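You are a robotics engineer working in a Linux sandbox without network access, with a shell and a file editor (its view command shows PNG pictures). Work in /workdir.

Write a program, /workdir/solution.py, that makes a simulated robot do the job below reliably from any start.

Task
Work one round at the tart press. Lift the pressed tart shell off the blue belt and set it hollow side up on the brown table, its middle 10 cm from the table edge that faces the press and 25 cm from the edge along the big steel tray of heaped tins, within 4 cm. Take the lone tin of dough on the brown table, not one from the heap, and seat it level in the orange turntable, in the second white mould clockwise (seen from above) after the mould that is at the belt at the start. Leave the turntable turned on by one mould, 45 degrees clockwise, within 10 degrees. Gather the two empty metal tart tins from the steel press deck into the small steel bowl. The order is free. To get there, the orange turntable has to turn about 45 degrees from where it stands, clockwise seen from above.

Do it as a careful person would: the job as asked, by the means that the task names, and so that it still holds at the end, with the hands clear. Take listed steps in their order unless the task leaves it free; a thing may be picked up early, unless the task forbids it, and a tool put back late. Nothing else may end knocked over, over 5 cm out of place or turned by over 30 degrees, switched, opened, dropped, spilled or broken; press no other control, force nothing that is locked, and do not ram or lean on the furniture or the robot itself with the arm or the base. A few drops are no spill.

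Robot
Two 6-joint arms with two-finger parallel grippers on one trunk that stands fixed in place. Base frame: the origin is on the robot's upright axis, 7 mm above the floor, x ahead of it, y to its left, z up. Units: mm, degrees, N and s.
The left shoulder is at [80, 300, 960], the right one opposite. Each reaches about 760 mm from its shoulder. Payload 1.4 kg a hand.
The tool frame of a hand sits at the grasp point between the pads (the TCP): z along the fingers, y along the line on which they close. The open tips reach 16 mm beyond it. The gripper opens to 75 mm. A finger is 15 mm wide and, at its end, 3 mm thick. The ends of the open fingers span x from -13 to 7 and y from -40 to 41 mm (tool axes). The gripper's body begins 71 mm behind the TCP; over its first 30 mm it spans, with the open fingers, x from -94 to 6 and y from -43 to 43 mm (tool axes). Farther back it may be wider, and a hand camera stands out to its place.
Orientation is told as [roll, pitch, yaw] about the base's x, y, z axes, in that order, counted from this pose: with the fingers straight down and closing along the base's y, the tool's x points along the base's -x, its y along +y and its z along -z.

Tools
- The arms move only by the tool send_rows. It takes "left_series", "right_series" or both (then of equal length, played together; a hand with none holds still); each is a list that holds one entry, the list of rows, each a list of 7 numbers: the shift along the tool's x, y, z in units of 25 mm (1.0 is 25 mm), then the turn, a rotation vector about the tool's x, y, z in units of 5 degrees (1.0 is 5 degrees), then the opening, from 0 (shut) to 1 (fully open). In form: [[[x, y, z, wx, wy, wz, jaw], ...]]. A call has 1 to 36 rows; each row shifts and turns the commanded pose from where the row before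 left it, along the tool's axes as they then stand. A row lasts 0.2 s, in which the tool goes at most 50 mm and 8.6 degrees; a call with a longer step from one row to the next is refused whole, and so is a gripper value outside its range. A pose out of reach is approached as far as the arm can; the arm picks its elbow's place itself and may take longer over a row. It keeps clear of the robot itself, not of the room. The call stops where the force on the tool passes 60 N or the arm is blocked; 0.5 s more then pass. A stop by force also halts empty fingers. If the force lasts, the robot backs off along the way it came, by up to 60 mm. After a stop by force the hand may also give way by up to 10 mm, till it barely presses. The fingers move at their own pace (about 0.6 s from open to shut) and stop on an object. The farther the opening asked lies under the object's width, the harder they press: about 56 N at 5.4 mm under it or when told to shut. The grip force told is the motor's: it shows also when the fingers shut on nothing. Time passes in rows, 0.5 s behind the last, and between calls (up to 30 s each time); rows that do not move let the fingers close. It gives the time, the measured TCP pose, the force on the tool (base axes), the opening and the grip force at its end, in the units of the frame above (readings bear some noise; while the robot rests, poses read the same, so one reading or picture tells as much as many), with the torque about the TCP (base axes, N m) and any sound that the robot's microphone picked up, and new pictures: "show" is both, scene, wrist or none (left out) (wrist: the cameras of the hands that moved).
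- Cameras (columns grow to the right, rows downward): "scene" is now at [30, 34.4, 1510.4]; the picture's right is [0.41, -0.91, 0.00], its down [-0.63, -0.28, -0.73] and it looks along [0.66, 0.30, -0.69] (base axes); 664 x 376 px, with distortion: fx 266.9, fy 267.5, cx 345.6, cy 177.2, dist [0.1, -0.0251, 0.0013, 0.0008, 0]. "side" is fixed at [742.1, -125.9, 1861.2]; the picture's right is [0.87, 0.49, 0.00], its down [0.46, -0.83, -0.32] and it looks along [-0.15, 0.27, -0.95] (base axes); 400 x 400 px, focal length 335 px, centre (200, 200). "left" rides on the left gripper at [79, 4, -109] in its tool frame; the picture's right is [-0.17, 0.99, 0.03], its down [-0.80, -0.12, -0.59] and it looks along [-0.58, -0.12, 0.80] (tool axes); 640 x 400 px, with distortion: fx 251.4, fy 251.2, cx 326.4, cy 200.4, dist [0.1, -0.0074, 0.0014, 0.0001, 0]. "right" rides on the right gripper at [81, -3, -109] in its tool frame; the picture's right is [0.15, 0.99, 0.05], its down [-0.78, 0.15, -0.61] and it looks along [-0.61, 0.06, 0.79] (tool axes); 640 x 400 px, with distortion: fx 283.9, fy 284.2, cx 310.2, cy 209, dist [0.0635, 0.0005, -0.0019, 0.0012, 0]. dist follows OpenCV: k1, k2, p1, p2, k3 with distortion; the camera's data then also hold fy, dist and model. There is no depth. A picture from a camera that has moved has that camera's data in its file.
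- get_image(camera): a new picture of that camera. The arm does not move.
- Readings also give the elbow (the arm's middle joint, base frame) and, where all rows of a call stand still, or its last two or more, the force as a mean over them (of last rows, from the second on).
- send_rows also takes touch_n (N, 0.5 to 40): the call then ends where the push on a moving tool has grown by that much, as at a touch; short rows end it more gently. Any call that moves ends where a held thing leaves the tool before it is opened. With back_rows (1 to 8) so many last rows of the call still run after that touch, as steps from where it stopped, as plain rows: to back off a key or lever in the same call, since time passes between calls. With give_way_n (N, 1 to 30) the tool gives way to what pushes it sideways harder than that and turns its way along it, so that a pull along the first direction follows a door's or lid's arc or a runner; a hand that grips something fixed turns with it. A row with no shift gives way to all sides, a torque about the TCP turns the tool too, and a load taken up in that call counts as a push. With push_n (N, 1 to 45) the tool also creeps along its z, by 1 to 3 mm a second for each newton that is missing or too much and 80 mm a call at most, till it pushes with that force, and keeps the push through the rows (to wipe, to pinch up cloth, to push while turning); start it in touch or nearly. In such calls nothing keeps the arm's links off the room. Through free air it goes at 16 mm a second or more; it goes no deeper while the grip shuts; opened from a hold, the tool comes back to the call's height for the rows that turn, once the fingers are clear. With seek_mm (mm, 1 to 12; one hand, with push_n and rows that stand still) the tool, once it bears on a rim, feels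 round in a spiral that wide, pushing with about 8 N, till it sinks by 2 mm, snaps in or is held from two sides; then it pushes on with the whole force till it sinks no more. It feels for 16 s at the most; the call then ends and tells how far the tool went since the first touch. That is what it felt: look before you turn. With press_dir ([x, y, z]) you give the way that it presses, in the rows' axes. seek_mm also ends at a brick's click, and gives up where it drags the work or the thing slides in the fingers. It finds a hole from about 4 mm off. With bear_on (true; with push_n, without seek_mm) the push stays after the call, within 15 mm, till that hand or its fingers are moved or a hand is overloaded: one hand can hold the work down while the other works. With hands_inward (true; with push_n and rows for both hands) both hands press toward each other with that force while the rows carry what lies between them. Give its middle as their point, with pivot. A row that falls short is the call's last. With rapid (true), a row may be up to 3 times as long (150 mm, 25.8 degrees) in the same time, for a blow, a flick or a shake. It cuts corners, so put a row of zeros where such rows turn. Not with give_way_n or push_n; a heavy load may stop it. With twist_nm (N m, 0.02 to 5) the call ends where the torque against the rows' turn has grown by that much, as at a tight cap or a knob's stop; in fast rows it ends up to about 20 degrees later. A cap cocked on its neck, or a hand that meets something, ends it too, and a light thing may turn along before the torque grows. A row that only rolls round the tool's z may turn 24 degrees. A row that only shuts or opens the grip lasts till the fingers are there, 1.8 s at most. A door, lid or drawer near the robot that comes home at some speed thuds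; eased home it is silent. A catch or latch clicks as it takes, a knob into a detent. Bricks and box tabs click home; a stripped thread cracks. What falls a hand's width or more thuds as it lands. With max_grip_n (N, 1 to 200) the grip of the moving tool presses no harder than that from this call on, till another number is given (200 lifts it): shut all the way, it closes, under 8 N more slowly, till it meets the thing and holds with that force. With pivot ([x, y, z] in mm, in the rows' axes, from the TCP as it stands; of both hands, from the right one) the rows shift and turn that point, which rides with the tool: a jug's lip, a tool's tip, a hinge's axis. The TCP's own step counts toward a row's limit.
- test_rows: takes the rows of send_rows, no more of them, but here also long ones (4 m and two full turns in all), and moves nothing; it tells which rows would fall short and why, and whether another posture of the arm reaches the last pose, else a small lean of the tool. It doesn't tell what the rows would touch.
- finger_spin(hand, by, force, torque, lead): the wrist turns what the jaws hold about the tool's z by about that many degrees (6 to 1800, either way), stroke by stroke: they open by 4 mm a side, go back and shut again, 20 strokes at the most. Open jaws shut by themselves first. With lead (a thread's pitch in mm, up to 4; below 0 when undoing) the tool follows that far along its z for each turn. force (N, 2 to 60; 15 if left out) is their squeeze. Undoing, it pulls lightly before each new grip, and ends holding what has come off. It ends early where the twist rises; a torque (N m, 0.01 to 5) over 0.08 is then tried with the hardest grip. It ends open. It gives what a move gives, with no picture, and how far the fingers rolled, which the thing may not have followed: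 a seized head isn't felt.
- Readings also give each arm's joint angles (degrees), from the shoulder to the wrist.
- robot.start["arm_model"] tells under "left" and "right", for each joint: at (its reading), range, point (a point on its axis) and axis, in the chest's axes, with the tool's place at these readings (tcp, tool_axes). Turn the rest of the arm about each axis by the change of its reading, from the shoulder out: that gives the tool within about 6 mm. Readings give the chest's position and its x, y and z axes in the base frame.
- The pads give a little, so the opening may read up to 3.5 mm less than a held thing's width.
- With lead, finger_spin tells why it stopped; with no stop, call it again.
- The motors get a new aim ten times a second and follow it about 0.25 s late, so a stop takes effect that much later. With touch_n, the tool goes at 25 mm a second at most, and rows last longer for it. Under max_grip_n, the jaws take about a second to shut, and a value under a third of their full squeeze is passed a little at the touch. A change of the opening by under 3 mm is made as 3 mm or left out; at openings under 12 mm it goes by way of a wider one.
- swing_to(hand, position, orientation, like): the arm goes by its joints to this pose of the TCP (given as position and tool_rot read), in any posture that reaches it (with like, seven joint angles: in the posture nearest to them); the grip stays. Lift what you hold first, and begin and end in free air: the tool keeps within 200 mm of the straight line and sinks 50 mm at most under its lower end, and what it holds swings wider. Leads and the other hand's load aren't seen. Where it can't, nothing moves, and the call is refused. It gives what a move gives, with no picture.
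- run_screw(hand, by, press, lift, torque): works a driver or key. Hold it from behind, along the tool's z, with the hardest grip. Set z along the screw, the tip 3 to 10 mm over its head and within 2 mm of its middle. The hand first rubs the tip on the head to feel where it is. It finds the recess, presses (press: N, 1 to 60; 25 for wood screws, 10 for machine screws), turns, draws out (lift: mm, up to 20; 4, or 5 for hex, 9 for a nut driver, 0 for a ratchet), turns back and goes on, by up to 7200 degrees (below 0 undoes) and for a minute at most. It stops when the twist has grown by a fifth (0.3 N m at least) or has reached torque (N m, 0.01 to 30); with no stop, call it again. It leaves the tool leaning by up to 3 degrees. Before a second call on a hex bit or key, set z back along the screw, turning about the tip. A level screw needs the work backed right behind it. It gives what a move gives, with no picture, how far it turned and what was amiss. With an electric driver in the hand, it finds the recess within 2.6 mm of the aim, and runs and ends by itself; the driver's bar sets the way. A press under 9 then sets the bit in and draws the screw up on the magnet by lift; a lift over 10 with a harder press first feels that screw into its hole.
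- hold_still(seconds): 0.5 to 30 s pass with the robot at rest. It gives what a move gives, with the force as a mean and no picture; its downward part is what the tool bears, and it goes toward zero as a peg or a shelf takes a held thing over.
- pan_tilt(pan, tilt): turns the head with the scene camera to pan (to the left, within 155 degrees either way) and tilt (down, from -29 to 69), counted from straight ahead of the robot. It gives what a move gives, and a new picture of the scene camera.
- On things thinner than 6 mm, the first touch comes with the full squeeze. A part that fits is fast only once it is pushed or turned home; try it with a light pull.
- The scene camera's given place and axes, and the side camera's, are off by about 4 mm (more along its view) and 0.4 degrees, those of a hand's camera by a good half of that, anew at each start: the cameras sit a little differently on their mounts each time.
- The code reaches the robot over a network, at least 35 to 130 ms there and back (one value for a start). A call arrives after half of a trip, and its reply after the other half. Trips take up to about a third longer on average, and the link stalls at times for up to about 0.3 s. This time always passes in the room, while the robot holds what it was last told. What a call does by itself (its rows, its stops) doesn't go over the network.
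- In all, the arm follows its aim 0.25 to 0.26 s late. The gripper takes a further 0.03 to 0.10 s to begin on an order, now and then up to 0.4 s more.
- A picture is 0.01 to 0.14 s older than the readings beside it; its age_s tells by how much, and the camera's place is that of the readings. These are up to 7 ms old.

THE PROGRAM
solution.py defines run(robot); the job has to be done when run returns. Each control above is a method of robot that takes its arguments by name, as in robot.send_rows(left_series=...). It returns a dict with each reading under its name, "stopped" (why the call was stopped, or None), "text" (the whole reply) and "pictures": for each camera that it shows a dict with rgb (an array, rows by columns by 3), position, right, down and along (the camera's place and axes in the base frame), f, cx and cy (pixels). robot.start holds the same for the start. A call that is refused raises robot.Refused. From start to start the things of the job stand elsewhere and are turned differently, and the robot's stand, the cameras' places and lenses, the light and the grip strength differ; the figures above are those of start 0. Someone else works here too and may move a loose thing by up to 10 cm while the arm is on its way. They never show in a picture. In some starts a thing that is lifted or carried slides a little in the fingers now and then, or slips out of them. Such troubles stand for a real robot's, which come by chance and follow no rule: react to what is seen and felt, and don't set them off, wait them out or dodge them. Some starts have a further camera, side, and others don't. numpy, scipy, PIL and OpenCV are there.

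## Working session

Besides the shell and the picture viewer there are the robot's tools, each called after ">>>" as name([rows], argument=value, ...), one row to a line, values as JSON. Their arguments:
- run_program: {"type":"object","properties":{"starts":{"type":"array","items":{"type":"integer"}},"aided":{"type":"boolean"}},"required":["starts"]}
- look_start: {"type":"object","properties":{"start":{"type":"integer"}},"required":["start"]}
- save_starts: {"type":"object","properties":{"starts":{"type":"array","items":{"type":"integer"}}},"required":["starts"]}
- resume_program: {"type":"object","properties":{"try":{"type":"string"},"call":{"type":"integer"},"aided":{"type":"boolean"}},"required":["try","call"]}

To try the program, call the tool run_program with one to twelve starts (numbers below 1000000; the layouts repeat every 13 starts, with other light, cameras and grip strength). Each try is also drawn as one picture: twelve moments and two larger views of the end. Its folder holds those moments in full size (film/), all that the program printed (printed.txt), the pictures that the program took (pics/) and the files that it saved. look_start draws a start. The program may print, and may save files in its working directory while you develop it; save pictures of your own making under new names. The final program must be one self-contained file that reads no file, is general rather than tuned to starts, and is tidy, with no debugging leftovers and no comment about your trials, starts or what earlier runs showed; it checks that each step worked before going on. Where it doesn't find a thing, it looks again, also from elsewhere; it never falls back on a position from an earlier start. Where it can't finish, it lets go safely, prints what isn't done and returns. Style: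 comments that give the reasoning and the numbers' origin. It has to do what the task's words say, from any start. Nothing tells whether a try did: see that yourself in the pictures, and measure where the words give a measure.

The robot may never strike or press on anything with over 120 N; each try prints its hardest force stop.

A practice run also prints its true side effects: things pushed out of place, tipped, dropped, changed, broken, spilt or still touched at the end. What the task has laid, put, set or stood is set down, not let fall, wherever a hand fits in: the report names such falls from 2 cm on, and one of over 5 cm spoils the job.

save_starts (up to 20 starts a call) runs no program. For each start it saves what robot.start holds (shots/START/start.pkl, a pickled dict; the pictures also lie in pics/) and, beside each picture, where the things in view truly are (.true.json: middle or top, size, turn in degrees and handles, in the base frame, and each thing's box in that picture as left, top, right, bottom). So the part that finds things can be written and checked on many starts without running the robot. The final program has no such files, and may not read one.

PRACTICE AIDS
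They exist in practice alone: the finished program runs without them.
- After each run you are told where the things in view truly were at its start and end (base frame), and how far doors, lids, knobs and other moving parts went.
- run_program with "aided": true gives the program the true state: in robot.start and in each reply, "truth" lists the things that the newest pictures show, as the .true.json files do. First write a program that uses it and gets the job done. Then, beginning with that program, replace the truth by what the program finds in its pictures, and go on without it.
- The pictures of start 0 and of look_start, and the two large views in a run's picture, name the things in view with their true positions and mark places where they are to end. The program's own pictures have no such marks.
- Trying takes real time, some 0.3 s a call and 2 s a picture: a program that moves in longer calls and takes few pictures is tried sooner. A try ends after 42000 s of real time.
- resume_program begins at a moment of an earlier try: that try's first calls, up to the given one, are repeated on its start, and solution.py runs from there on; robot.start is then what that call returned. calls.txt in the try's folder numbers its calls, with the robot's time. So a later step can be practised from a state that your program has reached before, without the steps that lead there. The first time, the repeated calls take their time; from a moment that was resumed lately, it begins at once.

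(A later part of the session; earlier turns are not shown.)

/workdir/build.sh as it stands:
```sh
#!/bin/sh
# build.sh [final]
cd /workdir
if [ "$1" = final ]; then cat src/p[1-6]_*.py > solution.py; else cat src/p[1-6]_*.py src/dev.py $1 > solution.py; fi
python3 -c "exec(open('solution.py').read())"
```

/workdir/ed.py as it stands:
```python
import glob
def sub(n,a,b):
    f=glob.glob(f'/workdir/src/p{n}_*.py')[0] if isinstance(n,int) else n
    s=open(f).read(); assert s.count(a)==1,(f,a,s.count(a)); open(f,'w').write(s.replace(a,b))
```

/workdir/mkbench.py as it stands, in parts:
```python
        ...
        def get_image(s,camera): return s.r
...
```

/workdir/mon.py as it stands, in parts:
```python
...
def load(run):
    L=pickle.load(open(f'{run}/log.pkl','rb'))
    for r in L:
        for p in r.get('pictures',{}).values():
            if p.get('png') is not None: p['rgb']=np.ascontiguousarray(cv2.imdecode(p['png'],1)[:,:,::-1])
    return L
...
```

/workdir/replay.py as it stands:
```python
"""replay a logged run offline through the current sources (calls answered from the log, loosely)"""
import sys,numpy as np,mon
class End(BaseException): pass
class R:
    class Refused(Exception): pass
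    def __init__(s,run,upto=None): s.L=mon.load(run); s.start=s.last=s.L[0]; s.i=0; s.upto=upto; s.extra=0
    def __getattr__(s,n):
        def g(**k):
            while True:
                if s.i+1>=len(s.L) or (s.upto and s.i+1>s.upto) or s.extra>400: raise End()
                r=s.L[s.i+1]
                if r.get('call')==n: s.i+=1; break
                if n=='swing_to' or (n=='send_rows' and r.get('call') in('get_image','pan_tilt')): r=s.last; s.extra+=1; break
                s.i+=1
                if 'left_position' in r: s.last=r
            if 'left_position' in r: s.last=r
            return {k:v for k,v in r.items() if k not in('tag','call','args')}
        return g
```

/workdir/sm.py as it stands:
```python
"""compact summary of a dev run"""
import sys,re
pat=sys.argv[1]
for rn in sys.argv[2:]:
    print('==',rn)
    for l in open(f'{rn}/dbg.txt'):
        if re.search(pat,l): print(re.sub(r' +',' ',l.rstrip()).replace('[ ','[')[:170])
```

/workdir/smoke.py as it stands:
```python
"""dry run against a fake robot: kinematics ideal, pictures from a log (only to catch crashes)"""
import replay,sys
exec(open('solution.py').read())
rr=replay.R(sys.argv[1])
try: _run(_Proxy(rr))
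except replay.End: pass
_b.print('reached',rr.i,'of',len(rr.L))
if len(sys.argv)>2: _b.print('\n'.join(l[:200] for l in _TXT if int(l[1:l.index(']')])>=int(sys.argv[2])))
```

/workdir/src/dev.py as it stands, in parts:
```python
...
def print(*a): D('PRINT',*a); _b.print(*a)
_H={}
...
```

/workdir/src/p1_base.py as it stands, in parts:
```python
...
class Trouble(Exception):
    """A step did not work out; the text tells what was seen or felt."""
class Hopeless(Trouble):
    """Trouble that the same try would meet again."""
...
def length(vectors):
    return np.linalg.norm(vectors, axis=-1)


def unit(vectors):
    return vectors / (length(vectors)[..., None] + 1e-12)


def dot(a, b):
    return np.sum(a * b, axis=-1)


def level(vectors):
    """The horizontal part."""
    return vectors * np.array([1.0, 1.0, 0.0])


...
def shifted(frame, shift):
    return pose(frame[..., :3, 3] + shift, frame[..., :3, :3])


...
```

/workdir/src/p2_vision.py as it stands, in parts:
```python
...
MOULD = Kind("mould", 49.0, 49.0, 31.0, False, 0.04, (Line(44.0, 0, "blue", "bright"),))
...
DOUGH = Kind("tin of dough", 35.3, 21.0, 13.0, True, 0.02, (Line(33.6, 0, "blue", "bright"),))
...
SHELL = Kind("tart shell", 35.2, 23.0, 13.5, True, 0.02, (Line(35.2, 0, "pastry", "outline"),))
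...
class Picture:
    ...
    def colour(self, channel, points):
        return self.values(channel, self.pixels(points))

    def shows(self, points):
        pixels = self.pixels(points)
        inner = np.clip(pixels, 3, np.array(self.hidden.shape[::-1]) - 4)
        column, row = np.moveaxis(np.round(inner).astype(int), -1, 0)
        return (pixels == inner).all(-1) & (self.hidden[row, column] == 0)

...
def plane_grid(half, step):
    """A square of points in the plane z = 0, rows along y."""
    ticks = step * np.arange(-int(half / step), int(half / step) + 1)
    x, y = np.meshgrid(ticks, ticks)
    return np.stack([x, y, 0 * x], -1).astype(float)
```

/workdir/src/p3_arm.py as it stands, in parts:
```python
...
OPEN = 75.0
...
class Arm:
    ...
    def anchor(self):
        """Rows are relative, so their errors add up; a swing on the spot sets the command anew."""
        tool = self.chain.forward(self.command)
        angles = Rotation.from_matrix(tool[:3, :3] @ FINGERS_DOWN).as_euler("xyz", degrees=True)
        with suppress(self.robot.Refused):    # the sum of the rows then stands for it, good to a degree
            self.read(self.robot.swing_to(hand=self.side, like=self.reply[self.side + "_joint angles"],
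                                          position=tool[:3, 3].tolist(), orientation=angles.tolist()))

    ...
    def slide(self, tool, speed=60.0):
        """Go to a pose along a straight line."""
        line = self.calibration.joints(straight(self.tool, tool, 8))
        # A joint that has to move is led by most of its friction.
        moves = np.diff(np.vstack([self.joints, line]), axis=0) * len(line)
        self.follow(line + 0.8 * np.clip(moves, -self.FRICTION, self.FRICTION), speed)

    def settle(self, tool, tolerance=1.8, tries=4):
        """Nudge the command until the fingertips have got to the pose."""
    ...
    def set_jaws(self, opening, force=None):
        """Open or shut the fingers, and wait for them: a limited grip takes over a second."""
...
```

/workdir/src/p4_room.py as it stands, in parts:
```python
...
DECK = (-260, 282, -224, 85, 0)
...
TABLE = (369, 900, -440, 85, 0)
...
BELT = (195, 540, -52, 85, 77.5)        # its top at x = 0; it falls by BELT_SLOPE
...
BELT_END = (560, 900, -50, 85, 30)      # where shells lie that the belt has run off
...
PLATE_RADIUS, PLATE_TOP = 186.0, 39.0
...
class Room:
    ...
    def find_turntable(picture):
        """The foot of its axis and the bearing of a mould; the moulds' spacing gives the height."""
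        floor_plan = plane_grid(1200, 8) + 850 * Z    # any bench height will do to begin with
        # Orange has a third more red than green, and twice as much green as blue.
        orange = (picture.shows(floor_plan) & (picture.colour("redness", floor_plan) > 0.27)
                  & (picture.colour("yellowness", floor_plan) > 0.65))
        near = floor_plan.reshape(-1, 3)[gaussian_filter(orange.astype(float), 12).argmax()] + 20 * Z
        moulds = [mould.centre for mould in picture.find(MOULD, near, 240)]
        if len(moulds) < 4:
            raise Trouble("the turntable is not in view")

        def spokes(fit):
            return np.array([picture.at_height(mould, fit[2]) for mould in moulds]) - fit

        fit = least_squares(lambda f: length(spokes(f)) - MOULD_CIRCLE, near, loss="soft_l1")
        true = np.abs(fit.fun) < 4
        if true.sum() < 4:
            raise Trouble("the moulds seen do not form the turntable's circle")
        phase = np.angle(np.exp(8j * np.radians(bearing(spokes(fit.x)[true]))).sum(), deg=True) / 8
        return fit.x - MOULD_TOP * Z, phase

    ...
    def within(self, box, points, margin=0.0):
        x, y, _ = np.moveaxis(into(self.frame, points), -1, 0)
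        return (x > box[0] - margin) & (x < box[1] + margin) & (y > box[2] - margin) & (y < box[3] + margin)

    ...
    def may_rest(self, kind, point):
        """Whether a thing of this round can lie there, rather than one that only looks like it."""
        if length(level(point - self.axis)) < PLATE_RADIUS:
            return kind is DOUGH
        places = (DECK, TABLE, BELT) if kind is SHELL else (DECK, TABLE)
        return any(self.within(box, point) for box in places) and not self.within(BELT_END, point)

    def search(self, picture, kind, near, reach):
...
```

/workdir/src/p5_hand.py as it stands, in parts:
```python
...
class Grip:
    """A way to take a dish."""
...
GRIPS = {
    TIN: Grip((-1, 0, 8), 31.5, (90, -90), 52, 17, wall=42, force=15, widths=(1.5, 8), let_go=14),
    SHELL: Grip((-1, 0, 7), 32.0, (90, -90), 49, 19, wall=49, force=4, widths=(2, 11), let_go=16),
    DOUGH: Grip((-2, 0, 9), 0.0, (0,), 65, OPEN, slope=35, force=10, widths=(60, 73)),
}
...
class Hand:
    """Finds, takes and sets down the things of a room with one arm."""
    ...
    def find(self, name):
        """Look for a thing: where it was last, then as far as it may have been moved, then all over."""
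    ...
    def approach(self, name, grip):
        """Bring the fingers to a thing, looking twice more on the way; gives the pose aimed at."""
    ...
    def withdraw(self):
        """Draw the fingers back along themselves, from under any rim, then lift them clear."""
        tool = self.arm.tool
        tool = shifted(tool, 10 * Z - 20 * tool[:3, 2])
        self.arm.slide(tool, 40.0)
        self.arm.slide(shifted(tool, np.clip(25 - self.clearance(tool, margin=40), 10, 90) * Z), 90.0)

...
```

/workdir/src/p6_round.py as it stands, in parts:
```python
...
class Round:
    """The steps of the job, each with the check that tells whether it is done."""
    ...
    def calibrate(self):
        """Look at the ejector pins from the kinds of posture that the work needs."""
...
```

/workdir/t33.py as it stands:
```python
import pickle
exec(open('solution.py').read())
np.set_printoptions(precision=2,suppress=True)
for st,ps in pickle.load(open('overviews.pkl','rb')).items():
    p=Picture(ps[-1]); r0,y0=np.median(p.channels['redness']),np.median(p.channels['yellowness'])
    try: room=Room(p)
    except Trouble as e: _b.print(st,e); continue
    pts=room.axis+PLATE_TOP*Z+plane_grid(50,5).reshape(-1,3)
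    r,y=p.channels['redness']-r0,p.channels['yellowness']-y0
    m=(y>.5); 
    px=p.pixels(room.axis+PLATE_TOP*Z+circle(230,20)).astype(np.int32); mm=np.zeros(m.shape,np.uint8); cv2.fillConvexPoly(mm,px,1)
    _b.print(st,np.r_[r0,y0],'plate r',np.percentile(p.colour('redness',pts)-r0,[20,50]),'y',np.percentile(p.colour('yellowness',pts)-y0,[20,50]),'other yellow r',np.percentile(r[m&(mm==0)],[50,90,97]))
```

```bash
cd /workdir && python3 - <<'E'
from ed import sub
sub(4,'''        floor_plan = plane_grid(1200, 8) + 850 * Z    # any bench height will do to begin with
        # Orange has a third more red than green, and twice as much green as blue.
        orange = (picture.shows(floor_plan) & (picture.colour("redness", floor_plan) > 0.27)
                  & (picture.colour("yellowness", floor_plan) > 0.65))
        near = floor_plan.reshape(-1, 3)[gaussian_filter(orange.astype(float), 12).argmax()] + 20 * Z
        moulds = [mould.centre for mould in picture.find(MOULD, near, 240)]
        if len(moulds) < 4:
            raise Trouble("the turntable is not in view")
''','''        plan = plane_grid(1200, 8) + 850 * Z    # any bench height will do to begin with
        # The room is mostly grey, so its median is the colour cast. Beyond that,
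        # orange has over 40 % more red than green, pastry and yellow labels under 30 %.
        red, yellow = (picture.colour(hue, plan) - np.median(picture.channels[hue])
                       for hue in ("redness", "yellowness"))
        orange = gaussian_filter(1.0 * picture.shows(plan) * (red > 0.3) * (yellow > 0.5), 12, mode="constant")
        for _ in range(3):    # the largest patches first
            near = plan.reshape(-1, 3)[orange.argmax()] + 20 * Z
            moulds = [mould.centre for mould in picture.find(MOULD, near, 240)]
            if len(moulds) >= 4:
                break
            orange *= length(plan - near) > PLATE_RADIUS
        else:
            raise Trouble("the turntable is not in view")
''')
sub(4,'''        places = (DECK, TABLE, BELT) if kind is SHELL else (DECK, TABLE)
        return any(self.within(box, point) for box in places) and not self.within(BELT_END, point)
''','''        if self.within(BELT, point):
            return kind is SHELL
        return (self.within(DECK, point) or self.within(TABLE, point)) and not self.within(BELT_END, point)
''')
E
./build.sh; python3 t33.py | tail -2; grep -n "dough\|jaws\|Trouble\|land" runs/017_start33/dbg.txt | cut -c1-200 | head -70
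```

```text
33 [-0.01  0.06] plate r [0.54 0.56] y [0.87 0.99] other yellow r [0.21 0.23 0.24]
34 [0.11 0.01] plate r [0.52 0.54] y [1.09 1.29] other yellow r [0.2  0.22 0.24]
7:[16] cal [  0.9  -1.1  -0.2  -1.8  -1.    1.1   1.4 -10.6   6.3   0.7] mount [-4.   1.4  2.7] axis [537.5 515.7 800. ] {'first empty tin': ([168.0, -173.0], 3.0), 'second empty tin': ([231.0, -94.0]
19:[27]   land 2 [0.8 0.1 0.9] F [-2.2  0.1  0. ]
20:[28]   jaws (10, 15) 9.60 0.10
22:[29]   land 1 [-0.6  0.2  1.7] F [-3.1  0.3  1.9]
23:[30]   jaws (0, 15) 2.90 19.70
29:[35]   land 1 [ 0.   0.2 -0.4] F [-6.1  0.7  3.6]
33:[42]   land 2 [0.7 0.  0.1] F [-1.7  0.   0.5]
34:[43]   jaws (14,) 13.80 0.10
35:[47]  look dough[-0.1_0.6_1.4] bowl[2.3_-1.6_-0.6]
36:[47]  spot tin of dough 15 [ 417.2 -200.9   13.2] s 0.94 lean 1 el 58 true-est [ -1.1 -12.5  -8.4] tilt 0
37:[47] grip tin of dough at [ 409.4 -204.6   16.2] pitch 33 swing 0 roll -1 elbow 45
39:[50]  spot tin of dough 15 [ 414.5 -198.    12.8] s 0.92 lean 1 el 16 true-est [ -1.2 -16.5  -7.9] tilt 0
42:[54]  spot tin of dough 15 NONE true-est [ -1.2 -16.5  -8.1] tilt 0
43:[54] PRINT Trouble: the tin of dough does not show where it was.
44:[59]  look dough[-1.2_-2.6_1.9] bowl[1.7_-0.4_-0.4]
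45:[59]  spot tin of dough 15 [ 416.4 -200.8   13.4] s 0.94 lean 1 el 59 true-est [ -0.6 -13.2  -8.5] tilt 0
46:[59] grip tin of dough at [ 408.6 -204.5   16.2] pitch 33 swing 0 roll -1 elbow 46
48:[62]  spot tin of dough 15 [ 414.6 -198.    12.9] s 0.92 lean 1 el 17 true-est [ -1.2 -16.4  -8.1] tilt 0
51:[65]  spot tin of dough 15 NONE true-est [ -1.2 -16.4  -8.1] tilt 0
53:[66]   land 1 [-0.5 -1.   1.2] F [-7.3  2.2  1.4]
54:[67]   jaws (0, 10) 67.20 8.30
58:[70]    TEXT work/accomplish/seat_dough/travel ['heard: thud', 'stopped in row 7 (left hand): the held thing left the tool; the commanded pose is now the measured one']
59:[70] PRINT Trouble: the left arm stopped: stopped in row 7 (left hand): the held thing left the tool; the commanded pose is now the measured one.
60:[71]   jaws (75.0,) 74.60 0.00
62:[76]  spot tin of dough 15 NONE true-est [-213.6 -443.6   12.9] tilt 36
63:[76]  spot tin of dough 130 NONE true-est [-213.6 -443.6   12.9] tilt 36
64:[80]  spot tin of dough 400 [383.4   7.1  72.4] s 0.84 lean 14 el 38 true-est [-407.2 -520.3  -46.5] tilt 36
65:[82]  look tin[1.__0.4_-6.4] dough[-15.6__1.1__7.3]
66:[82]  spot tin of dough 150 [377.6  -0.8  73.1] s 0.93 lean 2 el 40 true-est [-397.5 -518.7  -47.3] tilt 36
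67:[82] grip tin of dough at [358.5 -16.   74.6] pitch 25 swing -0 roll 87 elbow 31
68:[85]  look dough[-1.7_6.6_4.4]
69:[85]  spot tin of dough 15 [374.6   3.2  73.5] s 0.89 lean 4 el 40 true-est [-398.2 -523.6  -47.6] tilt 36
72:[88]  spot tin of dough 15 [375.3   3.4  70.9] s 0.86 lean 2 el 29 true-est [-398.9 -523.3  -45. ] tilt 36
74:[89]   land 1 [-0.9 -0.8  0.5] F [-8.2  1.6  1.5]
76:[93]  spot tin of dough 15 [377.1  -0.8  73.5] s 0.90 lean 2 el 34 true-est [-397.2 -519.1  -47.6] tilt 36
77:[93] grip tin of dough at [358.  -16.   74.6] pitch 25 swing -0 roll 87 elbow 31
78:[96]  look dough[-1.8_8.1_3.7]
79:[96]  spot tin of dough 15 [372.6   4.1  73.3] s 0.91 lean 3 el 39 true-est [-397.4 -525.7  -47.5] tilt 36
82:[100]  spot tin of dough 15 [374.5   2.3  71. ] s 0.83 lean 3 el 29 true-est [-397.5 -523.1  -45.2] tilt 36
84:[101]   land 1 [-0.2  0.9  2.1] F [-12.8   2.2   3.2]
86:[105]  spot tin of dough 15 [372.4  -0.   74.9] s 0.87 lean 3 el 34 true-est [-394.4 -522.9  -49.1] tilt 36
87:[105] grip tin of dough at [353.4 -15.3  74.8] pitch 25 swing -0 roll 87 elbow 33
88:[108]  look dough[0._5.4_4._]
89:[108]  spot tin of dough 15 [371.5   4.3  73.5] s 0.90 lean 3 el 39 true-est [-396.8 -526.7  -47.6] tilt 36
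92:[112]  spot tin of dough 15 [369.7   5.8  70.4] s 0.85 lean 1 el 29 true-est [-396.6 -529.   -44.5] tilt 36
94:[113]   land 1 [-0.3 -0.9  2.1] F [-10.1   1.1   2.6]
96:[117]  spot tin of dough 15 [370.1  -1.6  75.9] s 0.87 lean 2 el 45 true-est [-391.6 -523.4  -50.1] tilt 36
97:[117] grip tin of dough at [351.1 -16.9  75. ] pitch 25 swing -0 roll 87 elbow 36
98:[120]  look dough[2.2_5.9_1.7]
99:[120]  spot tin of dough 15 NONE true-est [-391.6 -523.4  -46.1] tilt 36
100:[120] PRINT Trouble: the tin of dough does not show where it was.
101:[121]   jaws (75.0,) 74.90 0.00
102:[126]  look dough[0.3_0.6_4._]
103:[126]  spot tin of dough 15 [373.4   0.4  73.2] s 0.93 lean 2 el 36 true-est [-395.4 -522.5  -47.4] tilt 36
104:[126] grip tin of dough at [354.4 -14.9  74.8] pitch 25 swing -0 roll 87 elbow 33
105:[129]  look dough[-1.8_6.8_2.5]
106:[129]  spot tin of dough 15 NONE true-est [-395.4 -522.5  -46. ] tilt 36
109:[134]  spot tin of dough 15 [370.2   5.1  71.5] s 0.84 lean 2 el 29 true-est [-396.4 -528.1  -45.6] tilt 36
111:[135]   land 1 [-1.1 -0.8  1.3] F [-9.7  1.4  2.2]
113:[139]  spot tin of dough 15 [370.6   1.3  74.2] s 0.88 lean 4 el 46 true-est [-394.  -525.2  -48.3] tilt 36
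114:[139] grip tin of dough at [351.6 -14.   74.9] pitch 25 swing -0 roll 87 elbow 34
115:[142]  look dough[-0.7_5.6_2.7]
116:[142]  spot tin of dough 15 NONE true-est [-394.  -525.2  -46.1] tilt 36
117:[142] PRINT Trouble: the tin of dough does not show where it was.
118:[143]   jaws (75.0,) 74.90 0.00
119:[148]  look dough[-2._-0.3_2.7]
120:[148]  spot tin of dough 15 [371.6   0.6  72.8] s 0.93 lean 2 el 38 true-est [-394.3 -523.9  -47. ] tilt 36
121:[148] grip tin of dough at [352.7 -14.7  74.9] pitch 25 swing -0 roll 87 elbow 34
122:[151]  look dough[-0.7_6.5_1.7]
123:[151]  spot tin of dough 15 NONE true-est [-394.3 -523.9  -46.1] tilt 36
```

```bash
cd /workdir && python3 mon.py runs/017_start33 3 .75 62:l 65:l 69:l; python3 - <<'E'
import mon
L=mon.load('runs/017_start33')
for i in range(63,72):
    r=L[i]; print(i,r['tag'],r['time'],r['left_position'],r['left_tool_rot'],r['left_grip_width'],r['left_grasp_force'],r['left_wrist_force'], len(r['args'].get('left_series',[[]])[0]))
E
python3 sm.py 'grip tin of dough|jaws \(0, 10\)|hold.* w 6|hold.* w 7' runs/012* runs/013* runs/016* | cut -c1-170
```

```text
63 ccomplish/seat_dough/take/approach/slide 124.6 [667.2, 78.0, 820.3] [-0.5, -55.2, -18.2] 74.6 0.0 [1.3, -1.1, 2.1] 6
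64 complish/seat_dough/take/approach/settle 125.8 [666.6, 80.0, 814.7] [-0.7, -55.1, -18.0] 74.6 0.1 [0.8, -0.8, 0.8] 3
== runs/012_start10
[18] grip tin of dough at [407.6 -224.8 17.9] pitch 45 swing 0 roll -0 elbow 42
[27] jaws (0, 10) 68.90 11.70
[29] hold [-1.9 -0.3 12.2] [-70.6 2. -70.8] w 68.90 true-est [-11. -1.4 2.3] tilt 1
[31] hold [-1.9 -0.3 12.2] [-70.6 2. -70.8] w 68.90 true-est [-6.8 -2.1 2.7] tilt 1
== runs/012_start2
[19] grip tin of dough at [423.7 -193.5 19.7] pitch 59 swing 0 roll 1 elbow 46
[29] grip tin of dough at [461.8 -162.1 18.2] pitch 47 swing 0 roll 1 elbow 46
[40] jaws (0, 10) 69.00 13.30
[42] hold [-2.1 -0.6 11.1] [-67.6 0. -73.7] w 69.00 true-est [-11.9 -0.5 9.2] tilt 1
[44] hold [-2.1 -0.6 11.1] [-67.6 0. -73.7] w 69.00 true-est [-8.4 0.5 9.3] tilt 1
== runs/012_start3
[19] grip tin of dough at [415.7 -261. 17.7] pitch 43 swing 0 roll 2 elbow 44
[27] jaws (0, 10) 69.00 12.60
[29] hold [-2. 0. 9.] [-73.1 0. -68.2] w 69.00 true-est [5. -8.1 -6. ] tilt 1
[31] hold [-2. 0. 9.] [-73.1 0. -68.2] w 69.00 true-est [6.7 -4.4 -6.2] tilt 2
[72] hold [-1. 24.2 28. ] [-0. 65.6 -75.5] w 6.80 true-est [7.6 -5.9 -14.5] tilt 3
[74] hold [-1. 24.2 28. ] [-0. 65.6 -75.5] w 6.50 true-est [4.2 -1.5 -13. ] tilt 15
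== runs/012_start4
[19] grip tin of dough at [425.8 -202.8 17.7] pitch 43 swing 0 roll 1 elbow 44
[27] jaws (0, 10) 67.60 7.80
[29] hold [-2. 0. 9.] [-73.1 0. -68.2] w 67.60 true-est [-3.6 0.4 -12.6] tilt 1
[31] hold [-2. 0. 9.] [-73.1 0. -68.2] w 67.60 true-est [-3.3 -0.2 -12.7] tilt 1
== runs/012_start6
[18] grip tin of dough at [399.8 -229.3 19.9] pitch 61 swing 0 roll -0 elbow 42
[27] jaws (0, 10) 66.80 13.00
[29] hold [-2.1 0.1 12.3] [-46.8 4.4 -88.3] w 66.80 true-est [-0.8 -2.5 1.2] tilt 1
[31] hold [-2.1 0.1 12.3] [-46.8 4.4 -88.3] w 66.80 true-est [1.1 -3.1 2.2] tilt 3
[73] hold [-2.6 23.4 27.3] [-2.4 64.7 -76.2] w 6.30 true-est [4.5 -2.9 -1.6] tilt 2
[75] hold [-2. 23.2 25.9] [-2.9 64.8 -76.1] w 6.30 true-est [4.1 -3.5 -1.6] tilt 1
== runs/012_start9
[18] grip tin of dough at [418.2 -220.4 18.2] pitch 47 swing 0 roll -1 elbow 43
[25] jaws (0, 10) 68.60 10.90
[27] hold [-3.4 -0.7 11.8] [-68.9 1.8 -72.5] w 68.60 true-est [-9.8 -6. -4.3] tilt 1
[29] hold [-3.4 -0.7 11.8] [-68.9 1.8 -72.5] w 66.80 true-est [-6. -5. -12.3] tilt 2
== runs/013_start18
[23] grip tin of dough at [410.8 -242.8 15.8] pitch 24 swing -11 roll 96 elbow 133
[36] grip tin of dough at [445.4 -230. 20.3] pitch 65 swing 0 roll 4 elbow 76
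[43] jaws (0, 10) 69.00 13.20
[45] hold [-5.9 -1.1 11.9] [-42. 1.1 -90.8] w 69.00 true-est [-8.1 -2.8 8.9] tilt 1
[47] hold [-3.7 1. 9.3] [-45.1 5. -89.1] w 69.00 true-est [-2.7 -2.4 6.8] tilt 9
== runs/013_start20
[18] grip tin of dough at [394.8 -214.9 15.8] pitch 24 swing -0 roll 87 elbow 69
[32] grip tin of dough at [414.8 -196.8 15.6] pitch 29 swing 0 roll -1 elbow 44
[42] grip tin of dough at [414.7 -195.2 15.6] pitch 29 swing 0 roll -1 elbow 44
[50] jaws (0, 10) 68.80 13.90
[52] hold [-2. 0. 9.] [-87.5 0. -48.5] w 68.80 true-est [-2.6 -3. 0.9] tilt 2
[54] hold [-2. 0. 9.] [-87.5 0. -48.5] w 68.80 true-est [2.7 1. 3.2] tilt 1
[102] hold [-1. 24.2 28. ] [-0. 65.6 -75.5] w 6.10 true-est [-0.4 -4. -1.2] tilt 11
[104] hold [-0.2 21.2 25.2] [-4.8 72.2 -69. ] w 6.10 true-est [-0.1 -3.8 -0.5] tilt 4
== runs/013_start21
[18] grip tin of dough at [394.1 -223.9 15.8] pitch 24 swing -10 roll 95 elbow 79
[33] grip tin of dough at [416.1 -223.4 16.5] pitch 35 swing 0 roll 1 elbow 46
[40] jaws (0, 10) 68.80 13.50
[42] hold [-2. 0. 9.] [-81.9 0. -57.4] w 68.80 true-est [-14.9 -5.6 -7.4] tilt 2
[44] hold [-2. 0. 9.] [-81.9 0. -57.4] w 68.80 true-est [-11.2 -2.4 -4.9] tilt 2
[93] hold [-2.2 21.3 27.2] [-1.7 70.5 -70.9] w 6.00 true-est [-4.8 -5.8 -9.7] tilt 11
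[95] hold [-1.5 21.1 26.2] [-2.3 70.9 -70.5] w 6.00 true-est [-8.4 -7.1 -9. ] tilt 2
== runs/016_start24
[18] grip tin of dough at [422.5 -259.4 18.2] pitch 47 swing 0 roll 3 elbow 46
[26] jaws (0, 10) 69.20 12.40
[28] hold [-2. 0. 9.] [-68.2 0. -73.1] w 69.20
[30] hold [-2. 0. 9.] [-68.2 0. -73.1] w 69.20
== runs/016_start25
[19] grip tin of dough at [417. -199.7 19.5] pitch 57 swing 0 roll 0 elbow 44
[29] jaws (0, 10) 68.80 13.70
[31] hold [-3.3 -1.1 12.2] [-54.5 1.2 -83.8] w 68.80
[33] hold [-3.3 -1.1 12.2] [-54.5 1.2 -83.8] w 68.80
== runs/016_start27
[18] grip tin of dough at [413.6 -221.1 19.5] pitch 57 swing 0 roll 1 elbow 43
[26] grip tin of dough at [455.8 -135.4 17.4] pitch 41 swing 10 roll -7 elbow 30
[36] jaws (0, 10) 67.10 7.00
[39] hold [-2. 0. 9.] [-75.5 0. -65.6] w 67.10
[41] hold [-2. 0. 9.] [-75.5 0. -65.6] w 67.10
== runs/016_start28
[18] grip tin of dough at [419.6 -194.9 19.9] pitch 61 swing 0 roll 1 elbow 44
[27] jaws (0, 10) 69.00 12.40
[29] hold [-5.9 -1.3 13.6] [-48.9 0.9 -87.2] w 69.00
[31] hold [-7.8 0.9 16.1] [-48.7 -3. -87.3] w 69.00
== runs/016_start29
[19] grip tin of dough at [416.6 -260.8 17.7] pitch 43 swing 0 roll 2 elbow 43
[27] jaws (0, 10) 68.90 11.10
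[29] hold [-2. 0. 9.] [-73.1 0. -68.2] w 68.90
[31] hold [-2. 0. 9.] [-73.1 0. -68.2] w 68.90
== runs/016_start30
[18] grip tin of dough at [426.3 -202.1 17.7] pitch 43 swing 0 roll 1 elbow 43
[27] jaws (0, 10) 66.80 10.30
[29] hold [-2. 0. 9.] [-73.1 0. -68.2] w 66.80
[31] hold [-2. 0. 9.] [-73.1 0. -68.2] w 66.80
== runs/016_start31
[23] grip tin of dough at [428.9 -234.2 20.3] pitch 65 swing 0 roll 4 elbow 83
[32] jaws (0, 10) 68.60 10.70
[34] hold [-5.6 -0.7 10.4] [-43. 1.7 -90.3] w 68.60
[36] hold [-2.1 2.7 6.4] [-47.3 0.9 -88.1] w 68.60Traceback (most recent call last):
  File "<stdin>", line 4, in <module>
KeyError: 'time'
```

View /workdir/tmp/a.png

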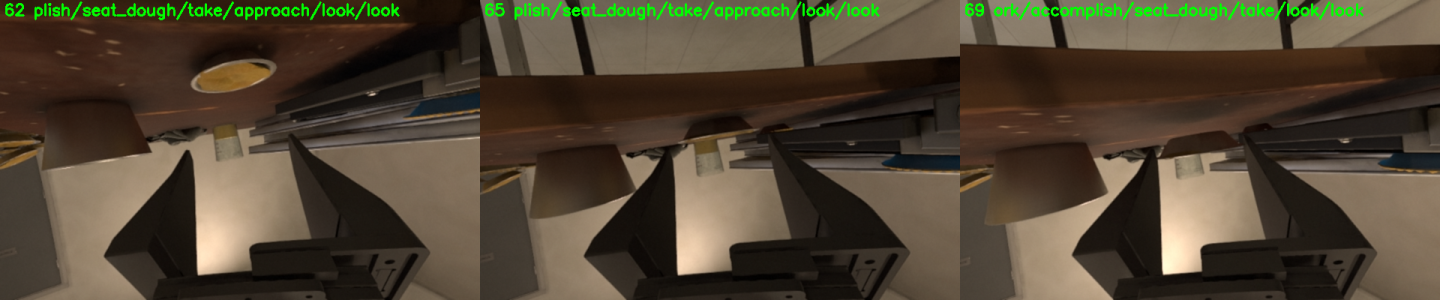

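```bash
cd /workdir && cat e8.py; cat > e9.py <<'E'

def _work(self):
    self.calibrate()
    hand,arm,room=self.hand,self.arm,self.room
    name="tin of dough"; grip=GRIPS[DOUGH]
    hand.find(name)
    def truth():
        r=arm.robot.get_image(camera='scene')
        return np.array([t for t in r['truth'] if t['name']==name][0]['centre'])
    spot=room.things[name]; spot.missed=True
    tool=hand.approach(name,grip); t0=truth(); fw=unit(level(tool[:3,2]))
    for up in (0,4,8):
        for ahead in (12,8,4,0,-4,-8):
            arm.anchor()
            moved=truth()-t0
            goal=shifted(tool,level(moved)+ahead*fw+up*Z)
            arm.slide(goal,30); arm.settle(goal,1.2,4)
            e=arm.tool[:3,3]-tool[:3,3]-moved
            arm.set_jaws(0,10); a=(arm.width,arm.reply['left_grasp_force'])
            arm.set_jaws(0,25); b=(arm.width,arm.reply['left_grasp_force'])
            m=truth()-t0-moved
            _b.print(f"ahead {dot(e,fw):5.1f} up {e[2]:4.1f} {a} {b} moved {dot(m,fw):.1f} {m[2]:.1f}")
            arm.set_jaws(OPEN)
    hand.withdraw()
    return []
Round.work=_work
E
./build.sh e9.py
```

```text
_cal=Round.calibrate
def _w(s):
    _cal(s); h=s.hand; h.find('tart shell'); h.find(TINS[0]); h.take(TINS[0])
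    c=s.room.things['tart shell'].centre; out=level(c-s.arm.chain.base)
    g=c+(818-length(out)+14)*unit(out)
    arm=s.arm; edge=max(out_of(h.hold,circle(35,36)),key=lambda p:p[2]); ax=aim(arm.azimuth(c)+6,0,-90)
    t=pose(c-10*Z-ax@edge,ax)
    with suppress(Trouble):
        h.travel(shifted(t,35*Z)); h.look(); arm.land(t,Z); arm.slide(shifted(t,g-c-3*Z),25.0); arm.slide(shifted(t,.8*(g-c)+35*Z))
    s.room.note('tart shell',SHELL,g,np.inf)
    h.put_back()
Round.calibrate=_w
```

>>> run_program(starts=[33], aided=true)

```text
start 33: the program ran to its end; ended at 283 s after 202 calls; force stops 0; side effects: none; picture: runs/020_start33/film.png
truly, at the start (base frame, mm): tart shell middle [806.0, 235.0, 857.0], turned -135.0 degrees; brown table top [763.0, -74.0, 792.0], turned -135.0 degrees; tin of dough middle [692.0, 67.0, 799.0], turned -58.0 degrees; front mould top [450.0, 405.0, 849.0], turned -135.0 degrees; orange turntable middle [540.0, 506.0, 833.0], turned to -0.0 degrees (shut 0.0, open 360.0); browned tart tin middle [537.0, 265.0, 799.0], turned -135.0 degrees; small steel bowl middle [681.0, -99.0, 822.0], turned -53.0 degrees; browned tart tin middle [637.0, 276.0, 799.0], turned -60.0 degrees; tin of dough middle [437.0, -298.0, 840.0], turned -104.0 degrees; tin of dough middle [381.0, -321.0, 825.0], turned 50.0 degrees; tin of dough middle [408.0, -269.0, 820.0], turned -54.0 degrees; tin of dough middle [378.0, -287.0, 804.0], turned -173.0 degrees; tin of dough middle [417.0, -360.0, 824.0], turned 90.0 degrees; tin of dough middle [452.0, -304.0, 815.0], turned 7.0 degrees; tin of dough middle [426.0, -349.0, 804.0], turned -142.0 degrees; tin of dough middle [330.0, -294.0, 809.0], turned 120.0 degrees
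truly, at the end (base frame, mm): tart shell middle [806.0, 235.0, 857.0], turned -135.0 degrees; brown table top [763.0, -74.0, 792.0], turned -135.0 degrees; tin of dough middle [695.0, 64.0, 799.0], turned -64.0 degrees; front mould top [450.0, 405.0, 849.0], turned -135.0 degrees; orange turntable middle [540.0, 506.0, 833.0], turned to -0.0 degrees (shut 0.0, open 360.0); browned tart tin middle [537.0, 265.0, 799.0], turned -135.0 degrees; small steel bowl middle [681.0, -99.0, 822.0], turned -53.0 degrees; browned tart tin middle [637.0, 276.0, 799.0], turned -60.0 degrees; tin of dough middle [437.0, -298.0, 840.0], turned -104.0 degrees; tin of dough middle [381.0, -321.0, 825.0], turned 50.0 degrees; tin of dough middle [408.0, -269.0, 820.0], turned -54.0 degrees; tin of dough middle [378.0, -287.0, 804.0], turned -173.0 degrees; tin of dough middle [417.0, -360.0, 824.0], turned 90.0 degrees; tin of dough middle [452.0, -304.0, 815.0], turned 7.0 degrees; tin of dough middle [426.0, -349.0, 804.0], turned -142.0 degrees; tin of dough middle [330.0, -294.0, 809.0], turned 120.0 degrees
truly, parts that move: orange turntable turns from 0 (shut) to 360 (open) degrees: -0 at the start, -0 to -0 on the way, -0 at the end
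ahead  12.1 up  0.8 (67.8, 9.9) (67.8, 21.5) moved 0.7 0.0
ahead   7.5 up -0.2 (68.2, 11.9) (67.8, 21.8) moved 0.0 0.0
ahead   4.3 up -0.3 (68.2, 11.6) (67.8, 22.5) moved 0.0 0.0
ahead  -0.3 up -2.4 (68.2, 11.4) (67.8, 21.7) moved -0.3 0.0
ahead  -4.2 up -0.1 (66.9, 13.7) (66.6, 21.4) moved 3.5 0.0
ahead  -7.6 up  0.6 (66.9, 11.6) (66.6, 21.1) moved -0.3 0.0
ahead  11.4 up  2.7 (67.2, 6.8) (66.6, 21.4) moved 0.3 2.0
ahead   7.3 up  2.4 (67.2, 6.8) (66.6, 21.9) moved -0.3 0.0
ahead   4.3 up  7.4 (67.2, 6.5) (66.6, 21.9) moved 1.3 0.0
ahead   0.5 up  4.8 (67.2, 6.2) (66.6, 22.1) moved -1.3 0.0
ahead  -3.4 up  5.0 (67.2, 6.1) (66.6, 21.4) moved 0.0 0.0
ahead  -7.8 up  4.5 (67.2, 6.6) (66.6, 21.7) moved 0.3 0.0
ahead  12.3 up  8.3 (66.6, 14.0) (66.6, 21.7) moved 0.0 0.0
ahead   8.3 up  8.5 (66.9, 11.9) (66.6, 21.0) moved -0.3 1.0
ahead   4.3 up  7.5 (67.2, 6.3) (66.6, 21.5) moved 0.0 0.0
ahead   0.2 up  8.3 (67.2, 6.0) (66.6, 21.9) moved 0.0 0.0
ahead  -3.2 up  8.6 (66.9, 11.3) (66.6, 20.9) moved 0.0 0.0
ahead  -8.1 up  8.5 (67.2, 7.0) (66.6, 22.0) moved 0.3 0.0
The round is done.
```

```bash
cd /workdir && python3 - <<'E'
from ed import sub
sub(5,'''# taken across its rim, so that no finger touches the dough; it centres itself on a flat approach.
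''','''# taken across its rim, so that no finger touches the dough; it centres itself on a flat approach,
# and the pads meet the rim only when the finger ends are right down at the table.
''')
sub(5,'DOUGH: Grip((-2, 0, 9), 0.0, (0,), 65, OPEN, slope=35, force=10, widths=(60, 73)),','DOUGH: Grip((-2, 0, 5), 0.0, (0,), 65, OPEN, slope=35, force=20, widths=(60, 73)),')
sub(5,'''        seen = self.spot(name, picture, before, 15)
        # Once it''','''        if unit(picture.eye - before)[2] < 0.2:    # a rim seen at under 12 degrees is hardly more than a line
            return before
        seen = self.spot(name, picture, before, 15)
        # Once it''')
sub(5,'''        # A rim seen at under 12 degrees is hardly more than a line.
        return seen.centre if seen and unit(picture.eye - before)[2] > 0.2 else before
''','''        return seen.centre if seen else before
''')
E
cat > e10.py <<'E'

_take=Hand.take
def _t(s,name):
    if name=='tart shell' and not _H.get('raked'):
        _H['raked']=1; raise Hopeless('forced')
    return _take(s,name)
Hand.take=_t
E
./build.sh e10.py; python3 smoke.py runs/013_start21 | tail -3
```

```text
Trouble: the tin of dough is not between the fingers.
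Trouble: the tin of dough is not between the fingers.
reached 182 of 183
```

>>> run_program(starts=[33,34], aided=true)

```text
start 33: the program ran to its end; ended at 284 s after 162 calls; force stops 0; side effects: none; picture: runs/021_start33/film.png
truly, at the start (base frame, mm): tart shell middle [806.0, 235.0, 857.0], turned -135.0 degrees; brown table top [763.0, -74.0, 792.0], turned -135.0 degrees; tin of dough middle [692.0, 67.0, 799.0], turned -58.0 degrees; front mould top [450.0, 405.0, 849.0], turned -135.0 degrees; orange turntable middle [540.0, 506.0, 833.0], turned to -0.0 degrees (shut 0.0, open 360.0); browned tart tin middle [537.0, 265.0, 799.0], turned -135.0 degrees; small steel bowl middle [681.0, -99.0, 822.0], turned -53.0 degrees; browned tart tin middle [637.0, 276.0, 799.0], turned -60.0 degrees; tin of dough middle [437.0, -298.0, 840.0], turned -104.0 degrees; tin of dough middle [381.0, -321.0, 825.0], turned 50.0 degrees; tin of dough middle [408.0, -269.0, 820.0], turned -54.0 degrees; tin of dough middle [378.0, -287.0, 804.0], turned -173.0 degrees; tin of dough middle [417.0, -360.0, 824.0], turned 90.0 degrees; tin of dough middle [452.0, -304.0, 815.0], turned 7.0 degrees; tin of dough middle [426.0, -349.0, 804.0], turned -142.0 degrees; tin of dough middle [330.0, -294.0, 809.0], turned 120.0 degrees
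truly, at the end (base frame, mm): tart shell middle [719.0, 50.0, 799.0], turned -158.0 degrees; brown table top [763.0, -74.0, 792.0], turned -135.0 degrees; tin of dough middle [404.0, 500.0, 856.0], turned -72.0 degrees; front mould top [405.0, 499.0, 849.0], turned 180.0 degrees; orange turntable middle [540.0, 506.0, 833.0], turned to 45.4 degrees (shut 0.0, open 360.0); browned tart tin middle [679.0, -97.0, 803.0], turned 167.0 degrees; small steel bowl middle [679.0, -98.0, 822.0], turned -54.0 degrees; browned tart tin middle [679.0, -97.0, 807.0], turned -121.0 degrees; tin of dough middle [437.0, -298.0, 840.0], turned -104.0 degrees; tin of dough middle [381.0, -321.0, 825.0], turned 50.0 degrees; tin of dough middle [408.0, -269.0, 820.0], turned -54.0 degrees; tin of dough middle [378.0, -287.0, 804.0], turned -173.0 degrees; tin of dough middle [417.0, -360.0, 824.0], turned 90.0 degrees; tin of dough middle [452.0, -304.0, 815.0], turned 7.0 degrees; tin of dough middle [426.0, -349.0, 804.0], turned -142.0 degrees; tin of dough middle [330.0, -294.0, 809.0], turned 120.0 degrees
truly, parts that move: orange turntable turns from 0 (shut) to 360 (open) degrees: -0 at the start, -0 to 45.4 on the way, 45.4 at the end; third ejector pin slides from 0 (shut) to 14 (open) mm: -0 at the start, -0 to -0 on the way, -0 at the end; second ejector pin slides from 0 (shut) to 14 (open) mm: -0 at the start, -0 to -0 on the way, -0 at the end
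The round is done.

start 34: the program ran to its end; ended at 263 s after 155 calls; force stops 0; side effects: none; picture: runs/021_start34/film.png
truly, at the start (base frame, mm): tart shell middle [816.0, 228.0, 875.0], turned -146.0 degrees; brown table top [753.0, -81.0, 810.0], turned -139.0 degrees; tin of dough middle [679.0, 54.0, 817.0], turned -83.0 degrees; front mould top [475.0, 420.0, 867.0], turned -139.0 degrees; orange turntable middle [572.0, 514.0, 850.0], turned to -0.0 degrees (shut 0.0, open 360.0); browned tart tin middle [552.0, 273.0, 816.0], turned -139.0 degrees; small steel bowl middle [659.0, -163.0, 840.0], turned 148.0 degrees; browned tart tin middle [653.0, 277.0, 816.0], turned -64.0 degrees; tin of dough middle [354.0, -299.0, 843.0], turned 46.0 degrees; tin of dough middle [305.0, -268.0, 827.0], turned 116.0 degrees; tin of dough middle [282.0, -249.0, 833.0], turned -76.0 degrees; tin of dough middle [294.0, -324.0, 808.0], turned -1.0 degrees; tin of dough middle [353.0, -266.0, 822.0], turned -177.0 degrees; tin of dough middle [300.0, -322.0, 793.0], turned 65.0 degrees; tin of dough middle [387.0, -341.0, 842.0], turned 86.0 degrees; tin of dough middle [340.0, -381.0, 837.0], turned 134.0 degrees
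truly, at the end (base frame, mm): tart shell middle [716.0, 45.0, 817.0], turned -170.0 degrees; brown table top [753.0, -81.0, 810.0], turned -139.0 degrees; tin of dough middle [438.0, 518.0, 874.0], turned -91.0 degrees; front mould top [437.0, 519.0, 867.0], turned 175.0 degrees; orange turntable middle [572.0, 514.0, 850.0], turned to 46.0 degrees (shut 0.0, open 360.0); browned tart tin middle [659.0, -163.0, 820.0], turned -179.0 degrees; small steel bowl middle [659.0, -163.0, 840.0], turned 148.0 degrees; browned tart tin middle [659.0, -163.0, 824.0], turned -107.0 degrees; tin of dough middle [354.0, -299.0, 843.0], turned 46.0 degrees; tin of dough middle [305.0, -268.0, 827.0], turned 116.0 degrees; tin of dough middle [282.0, -249.0, 833.0], turned -76.0 degrees; tin of dough middle [294.0, -324.0, 808.0], turned -1.0 degrees; tin of dough middle [353.0, -266.0, 822.0], turned -177.0 degrees; tin of dough middle [300.0, -322.0, 793.0], turned 65.0 degrees; tin of dough middle [387.0, -341.0, 842.0], turned 86.0 degrees; tin of dough middle [340.0, -381.0, 837.0], turned 134.0 degrees
truly, parts that move: orange turntable turns from 0 (shut) to 360 (open) degrees: -0 at the start, -0 to 46 on the way, 46 at the end; third ejector pin slides from 0 (shut) to 14 (open) mm: -0 at the start, -0 to -0 on the way, -0 at the end; second ejector pin slides from 0 (shut) to 14 (open) mm: -0 at the start, -0 to -0 on the way, -0 at the end
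The round is done.
```

```bash
cd /workdir && python3 sm.py 'tart shell|jaws \(0, 20\)|Trouble|release' runs/021* | cut -c1-150; python3 - <<'E'
import mon
for rn in ('021_start33','021_start34'):
    L=mon.load('runs/'+rn)
    print([(i,r['tag'][-12:],r.get('left_wrist_force')) for i,r in enumerate(L) if '/rake/' in r['tag']])
E
```

```text
== runs/021_start33
[16] cal [0.7 -1.2 -0.2 -1.7 -0.9 1. 1.4 -10.9 6.6 1. ] mount [-4. 1.4 2.7] axis [537.2 515. 800.5] {'first empty tin': ([167.0, -173.0], 3.0), 'secon
[27] jaws (0, 20) 68.20 16.40
[29] release at [4.8 -139.4 86.6] pitch 33 swing 0 roll -2 elbow 127 rim [0. 0. 15.5] tilt 0
[31] release at [4.8 -139.4 86.6] pitch 33 swing 0 roll -2 elbow 127 rim [0. 0. 15.5] tilt 0
[63] spot tart shell 15 [377.9 -1.4 72.1] s 0.96 lean 2 el 40 true-est [1.1 -13.3 -9.5] tilt 3
[89] release at [489.8 -321.7 74.1] pitch 39 swing -16 roll 98 elbow 27 rim [0. 0. 10.2] tilt 3
[91] release at [490.1 -319.4 74.1] pitch 39 swing -16 roll 98 elbow 26 rim [0. 0. 9.4] tilt 3
[99] spot tart shell 15 NONE true-est [71.3 -84.6 -14.5] tilt 3
[99] spot tart shell 130 [376.5 0.6 72.6] s 0.96 lean 1 el 35 true-est [0.7 -15.6 -10. ] tilt 3
[99] grip tart shell at [344.8 -20.3 75.8] pitch 31 swing -6 roll 91 elbow 34
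[102] spot tart shell 15 [377.5 -0.2 72.2] s 0.95 lean 1 el 35 true-est [0.6 -14.3 -9.6] tilt 3
[104] spot tart shell 15 [376.8 0.9 72.2] s 0.94 lean 2 el 25 true-est [0.3 -15.7 -9.6] tilt 3
[112] release at [410.8 -200.5 21.3] pitch 49 swing -16 roll 100 elbow 33 rim [-18.8 6.8 2.5] tilt 0
[114] release at [410.8 -200.5 21.3] pitch 49 swing -16 roll 100 elbow 33 rim [-18.8 6.8 2.5] tilt 0
[124] spot tart shell 15 [448.5 -192.9 14.5] s 0.96 lean 2 el 46 true-est [-1.4 -12.4 -9.9] tilt 0
[144] release at [489.6 -320.7 74.1] pitch 39 swing -16 roll 99 elbow 27 rim [0. 0. 10.2] tilt 3
[146] release at [490.3 -321.9 74.1] pitch 39 swing -16 roll 99 elbow 27 rim [0. 0. 9.7] tilt 3
[161] spot tart shell 15 [448.3 -192.2 14.3] s 0.97 lean 1 el 49 true-est [-1.8 -13. -9.7] tilt 0
== runs/021_start34
[16] cal [-0.4 -0. 0. -1.2 0.7 -0.8 1.3 -7.9 -6.6 1.4] mount [-4.9 3.5 8.3] axis [570.1 507.2 816.1] {'first empty tin': ([165.0, -175.0], 3.0), 'seco
[26] jaws (0, 20) 69.10 17.90
[28] release at [3.3 -139.6 87.2] pitch 37 swing 0 roll 1 elbow 115 rim [0. 0. 15.8] tilt 0
[30] release at [3.3 -139.6 87.2] pitch 37 swing 0 roll 1 elbow 115 rim [0. 0. 15.8] tilt 0
[58] spot tart shell 15 [372.8 -4.2 72.2] s 0.95 lean 2 el 40 true-est [6.5 6.7 -7.1] tilt 3
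[85] release at [532.7 -365.1 73.4] pitch 27 swing -32 roll 109 elbow 26 rim [0. 0. 17.5] tilt 15
[87] release at [530. -363.3 73.4] pitch 27 swing -32 roll 110 elbow 29 rim [0. 0. 15.6] tilt 15
[95] spot tart shell 15 [275.6 -0.4 77.1] s 0.95 lean 2 el 48 true-est [6.8 5.3 -7. ] tilt 3
[95] grip tart shell at [250.6 -27.8 82. ] pitch 43 swing -0 roll 89 elbow 44
[98] spot tart shell 15 [276.8 -1.5 77.2] s 0.94 lean 2 el 43 true-est [6.9 6.9 -7.1] tilt 3
[101] spot tart shell 15 [276.7 -1.3 76.9] s 0.93 lean 2 el 33 true-est [6.8 6.7 -6.8] tilt 3
[107] release at [412.4 -217.2 21.3] pitch 49 swing -0 roll 89 elbow 32 rim [-18.5 7.5 2.5] tilt 0
[109] release at [412.4 -217.2 21.3] pitch 49 swing -0 roll 89 elbow 32 rim [-18.5 7.5 2.5] tilt 0
[119] spot tart shell 15 [447.5 -200.8 14.8] s 0.96 lean 2 el 46 true-est [7.2 8.3 -7.7] tilt 0
[138] release at [531.7 -365.8 73.4] pitch 27 swing -32 roll 110 elbow 28 rim [0. 0. 17.5] tilt 15
[140] release at [526.4 -363.6 75.9] pitch 27 swing -32 roll 98 elbow 27 rim [1.5 9.9 19.5] tilt 18
[154] spot tart shell 15 [446.4 -200.6 14.3] s 0.97 lean 1 el 49 true-est [7.7 7.3 -7.2] tilt 0
[(80, '/rake/travel', [-7.3, 0.9, 1.8]), (81, '/rake/anchor', [0.5, 0.4, -0.5]), (82, 'ke/look/look', None), (83, 'e/land/slide', [-7.4, -0.8, 2.1]), (84, '/land/settle', [-2.8, 0.9, 1.0]), (85, '/land/settle', [-4.9, 0.0, 1.6]), (86, 'l/rake/slide', [5.3, 0.2, -2.9]), (87, 'l/rake/slide', [0.2, -1.0, -2.1])]
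[(76, '/rake/travel', [-5.9, 1.5, 1.7]), (77, '/rake/anchor', [-5.5, 1.3, 2.1]), (78, 'ke/look/look', None), (79, 'e/land/slide', [-5.5, 1.3, 3.0]), (80, '/land/settle', [-2.5, 1.2, 1.0]), (81, '/land/settle', [6.1, -1.4, -1.2]), (82, 'l/rake/slide', [4.9, -0.7, -3.4]), (83, 'l/rake/slide', [3.8, 0.5, -3.6])]
```

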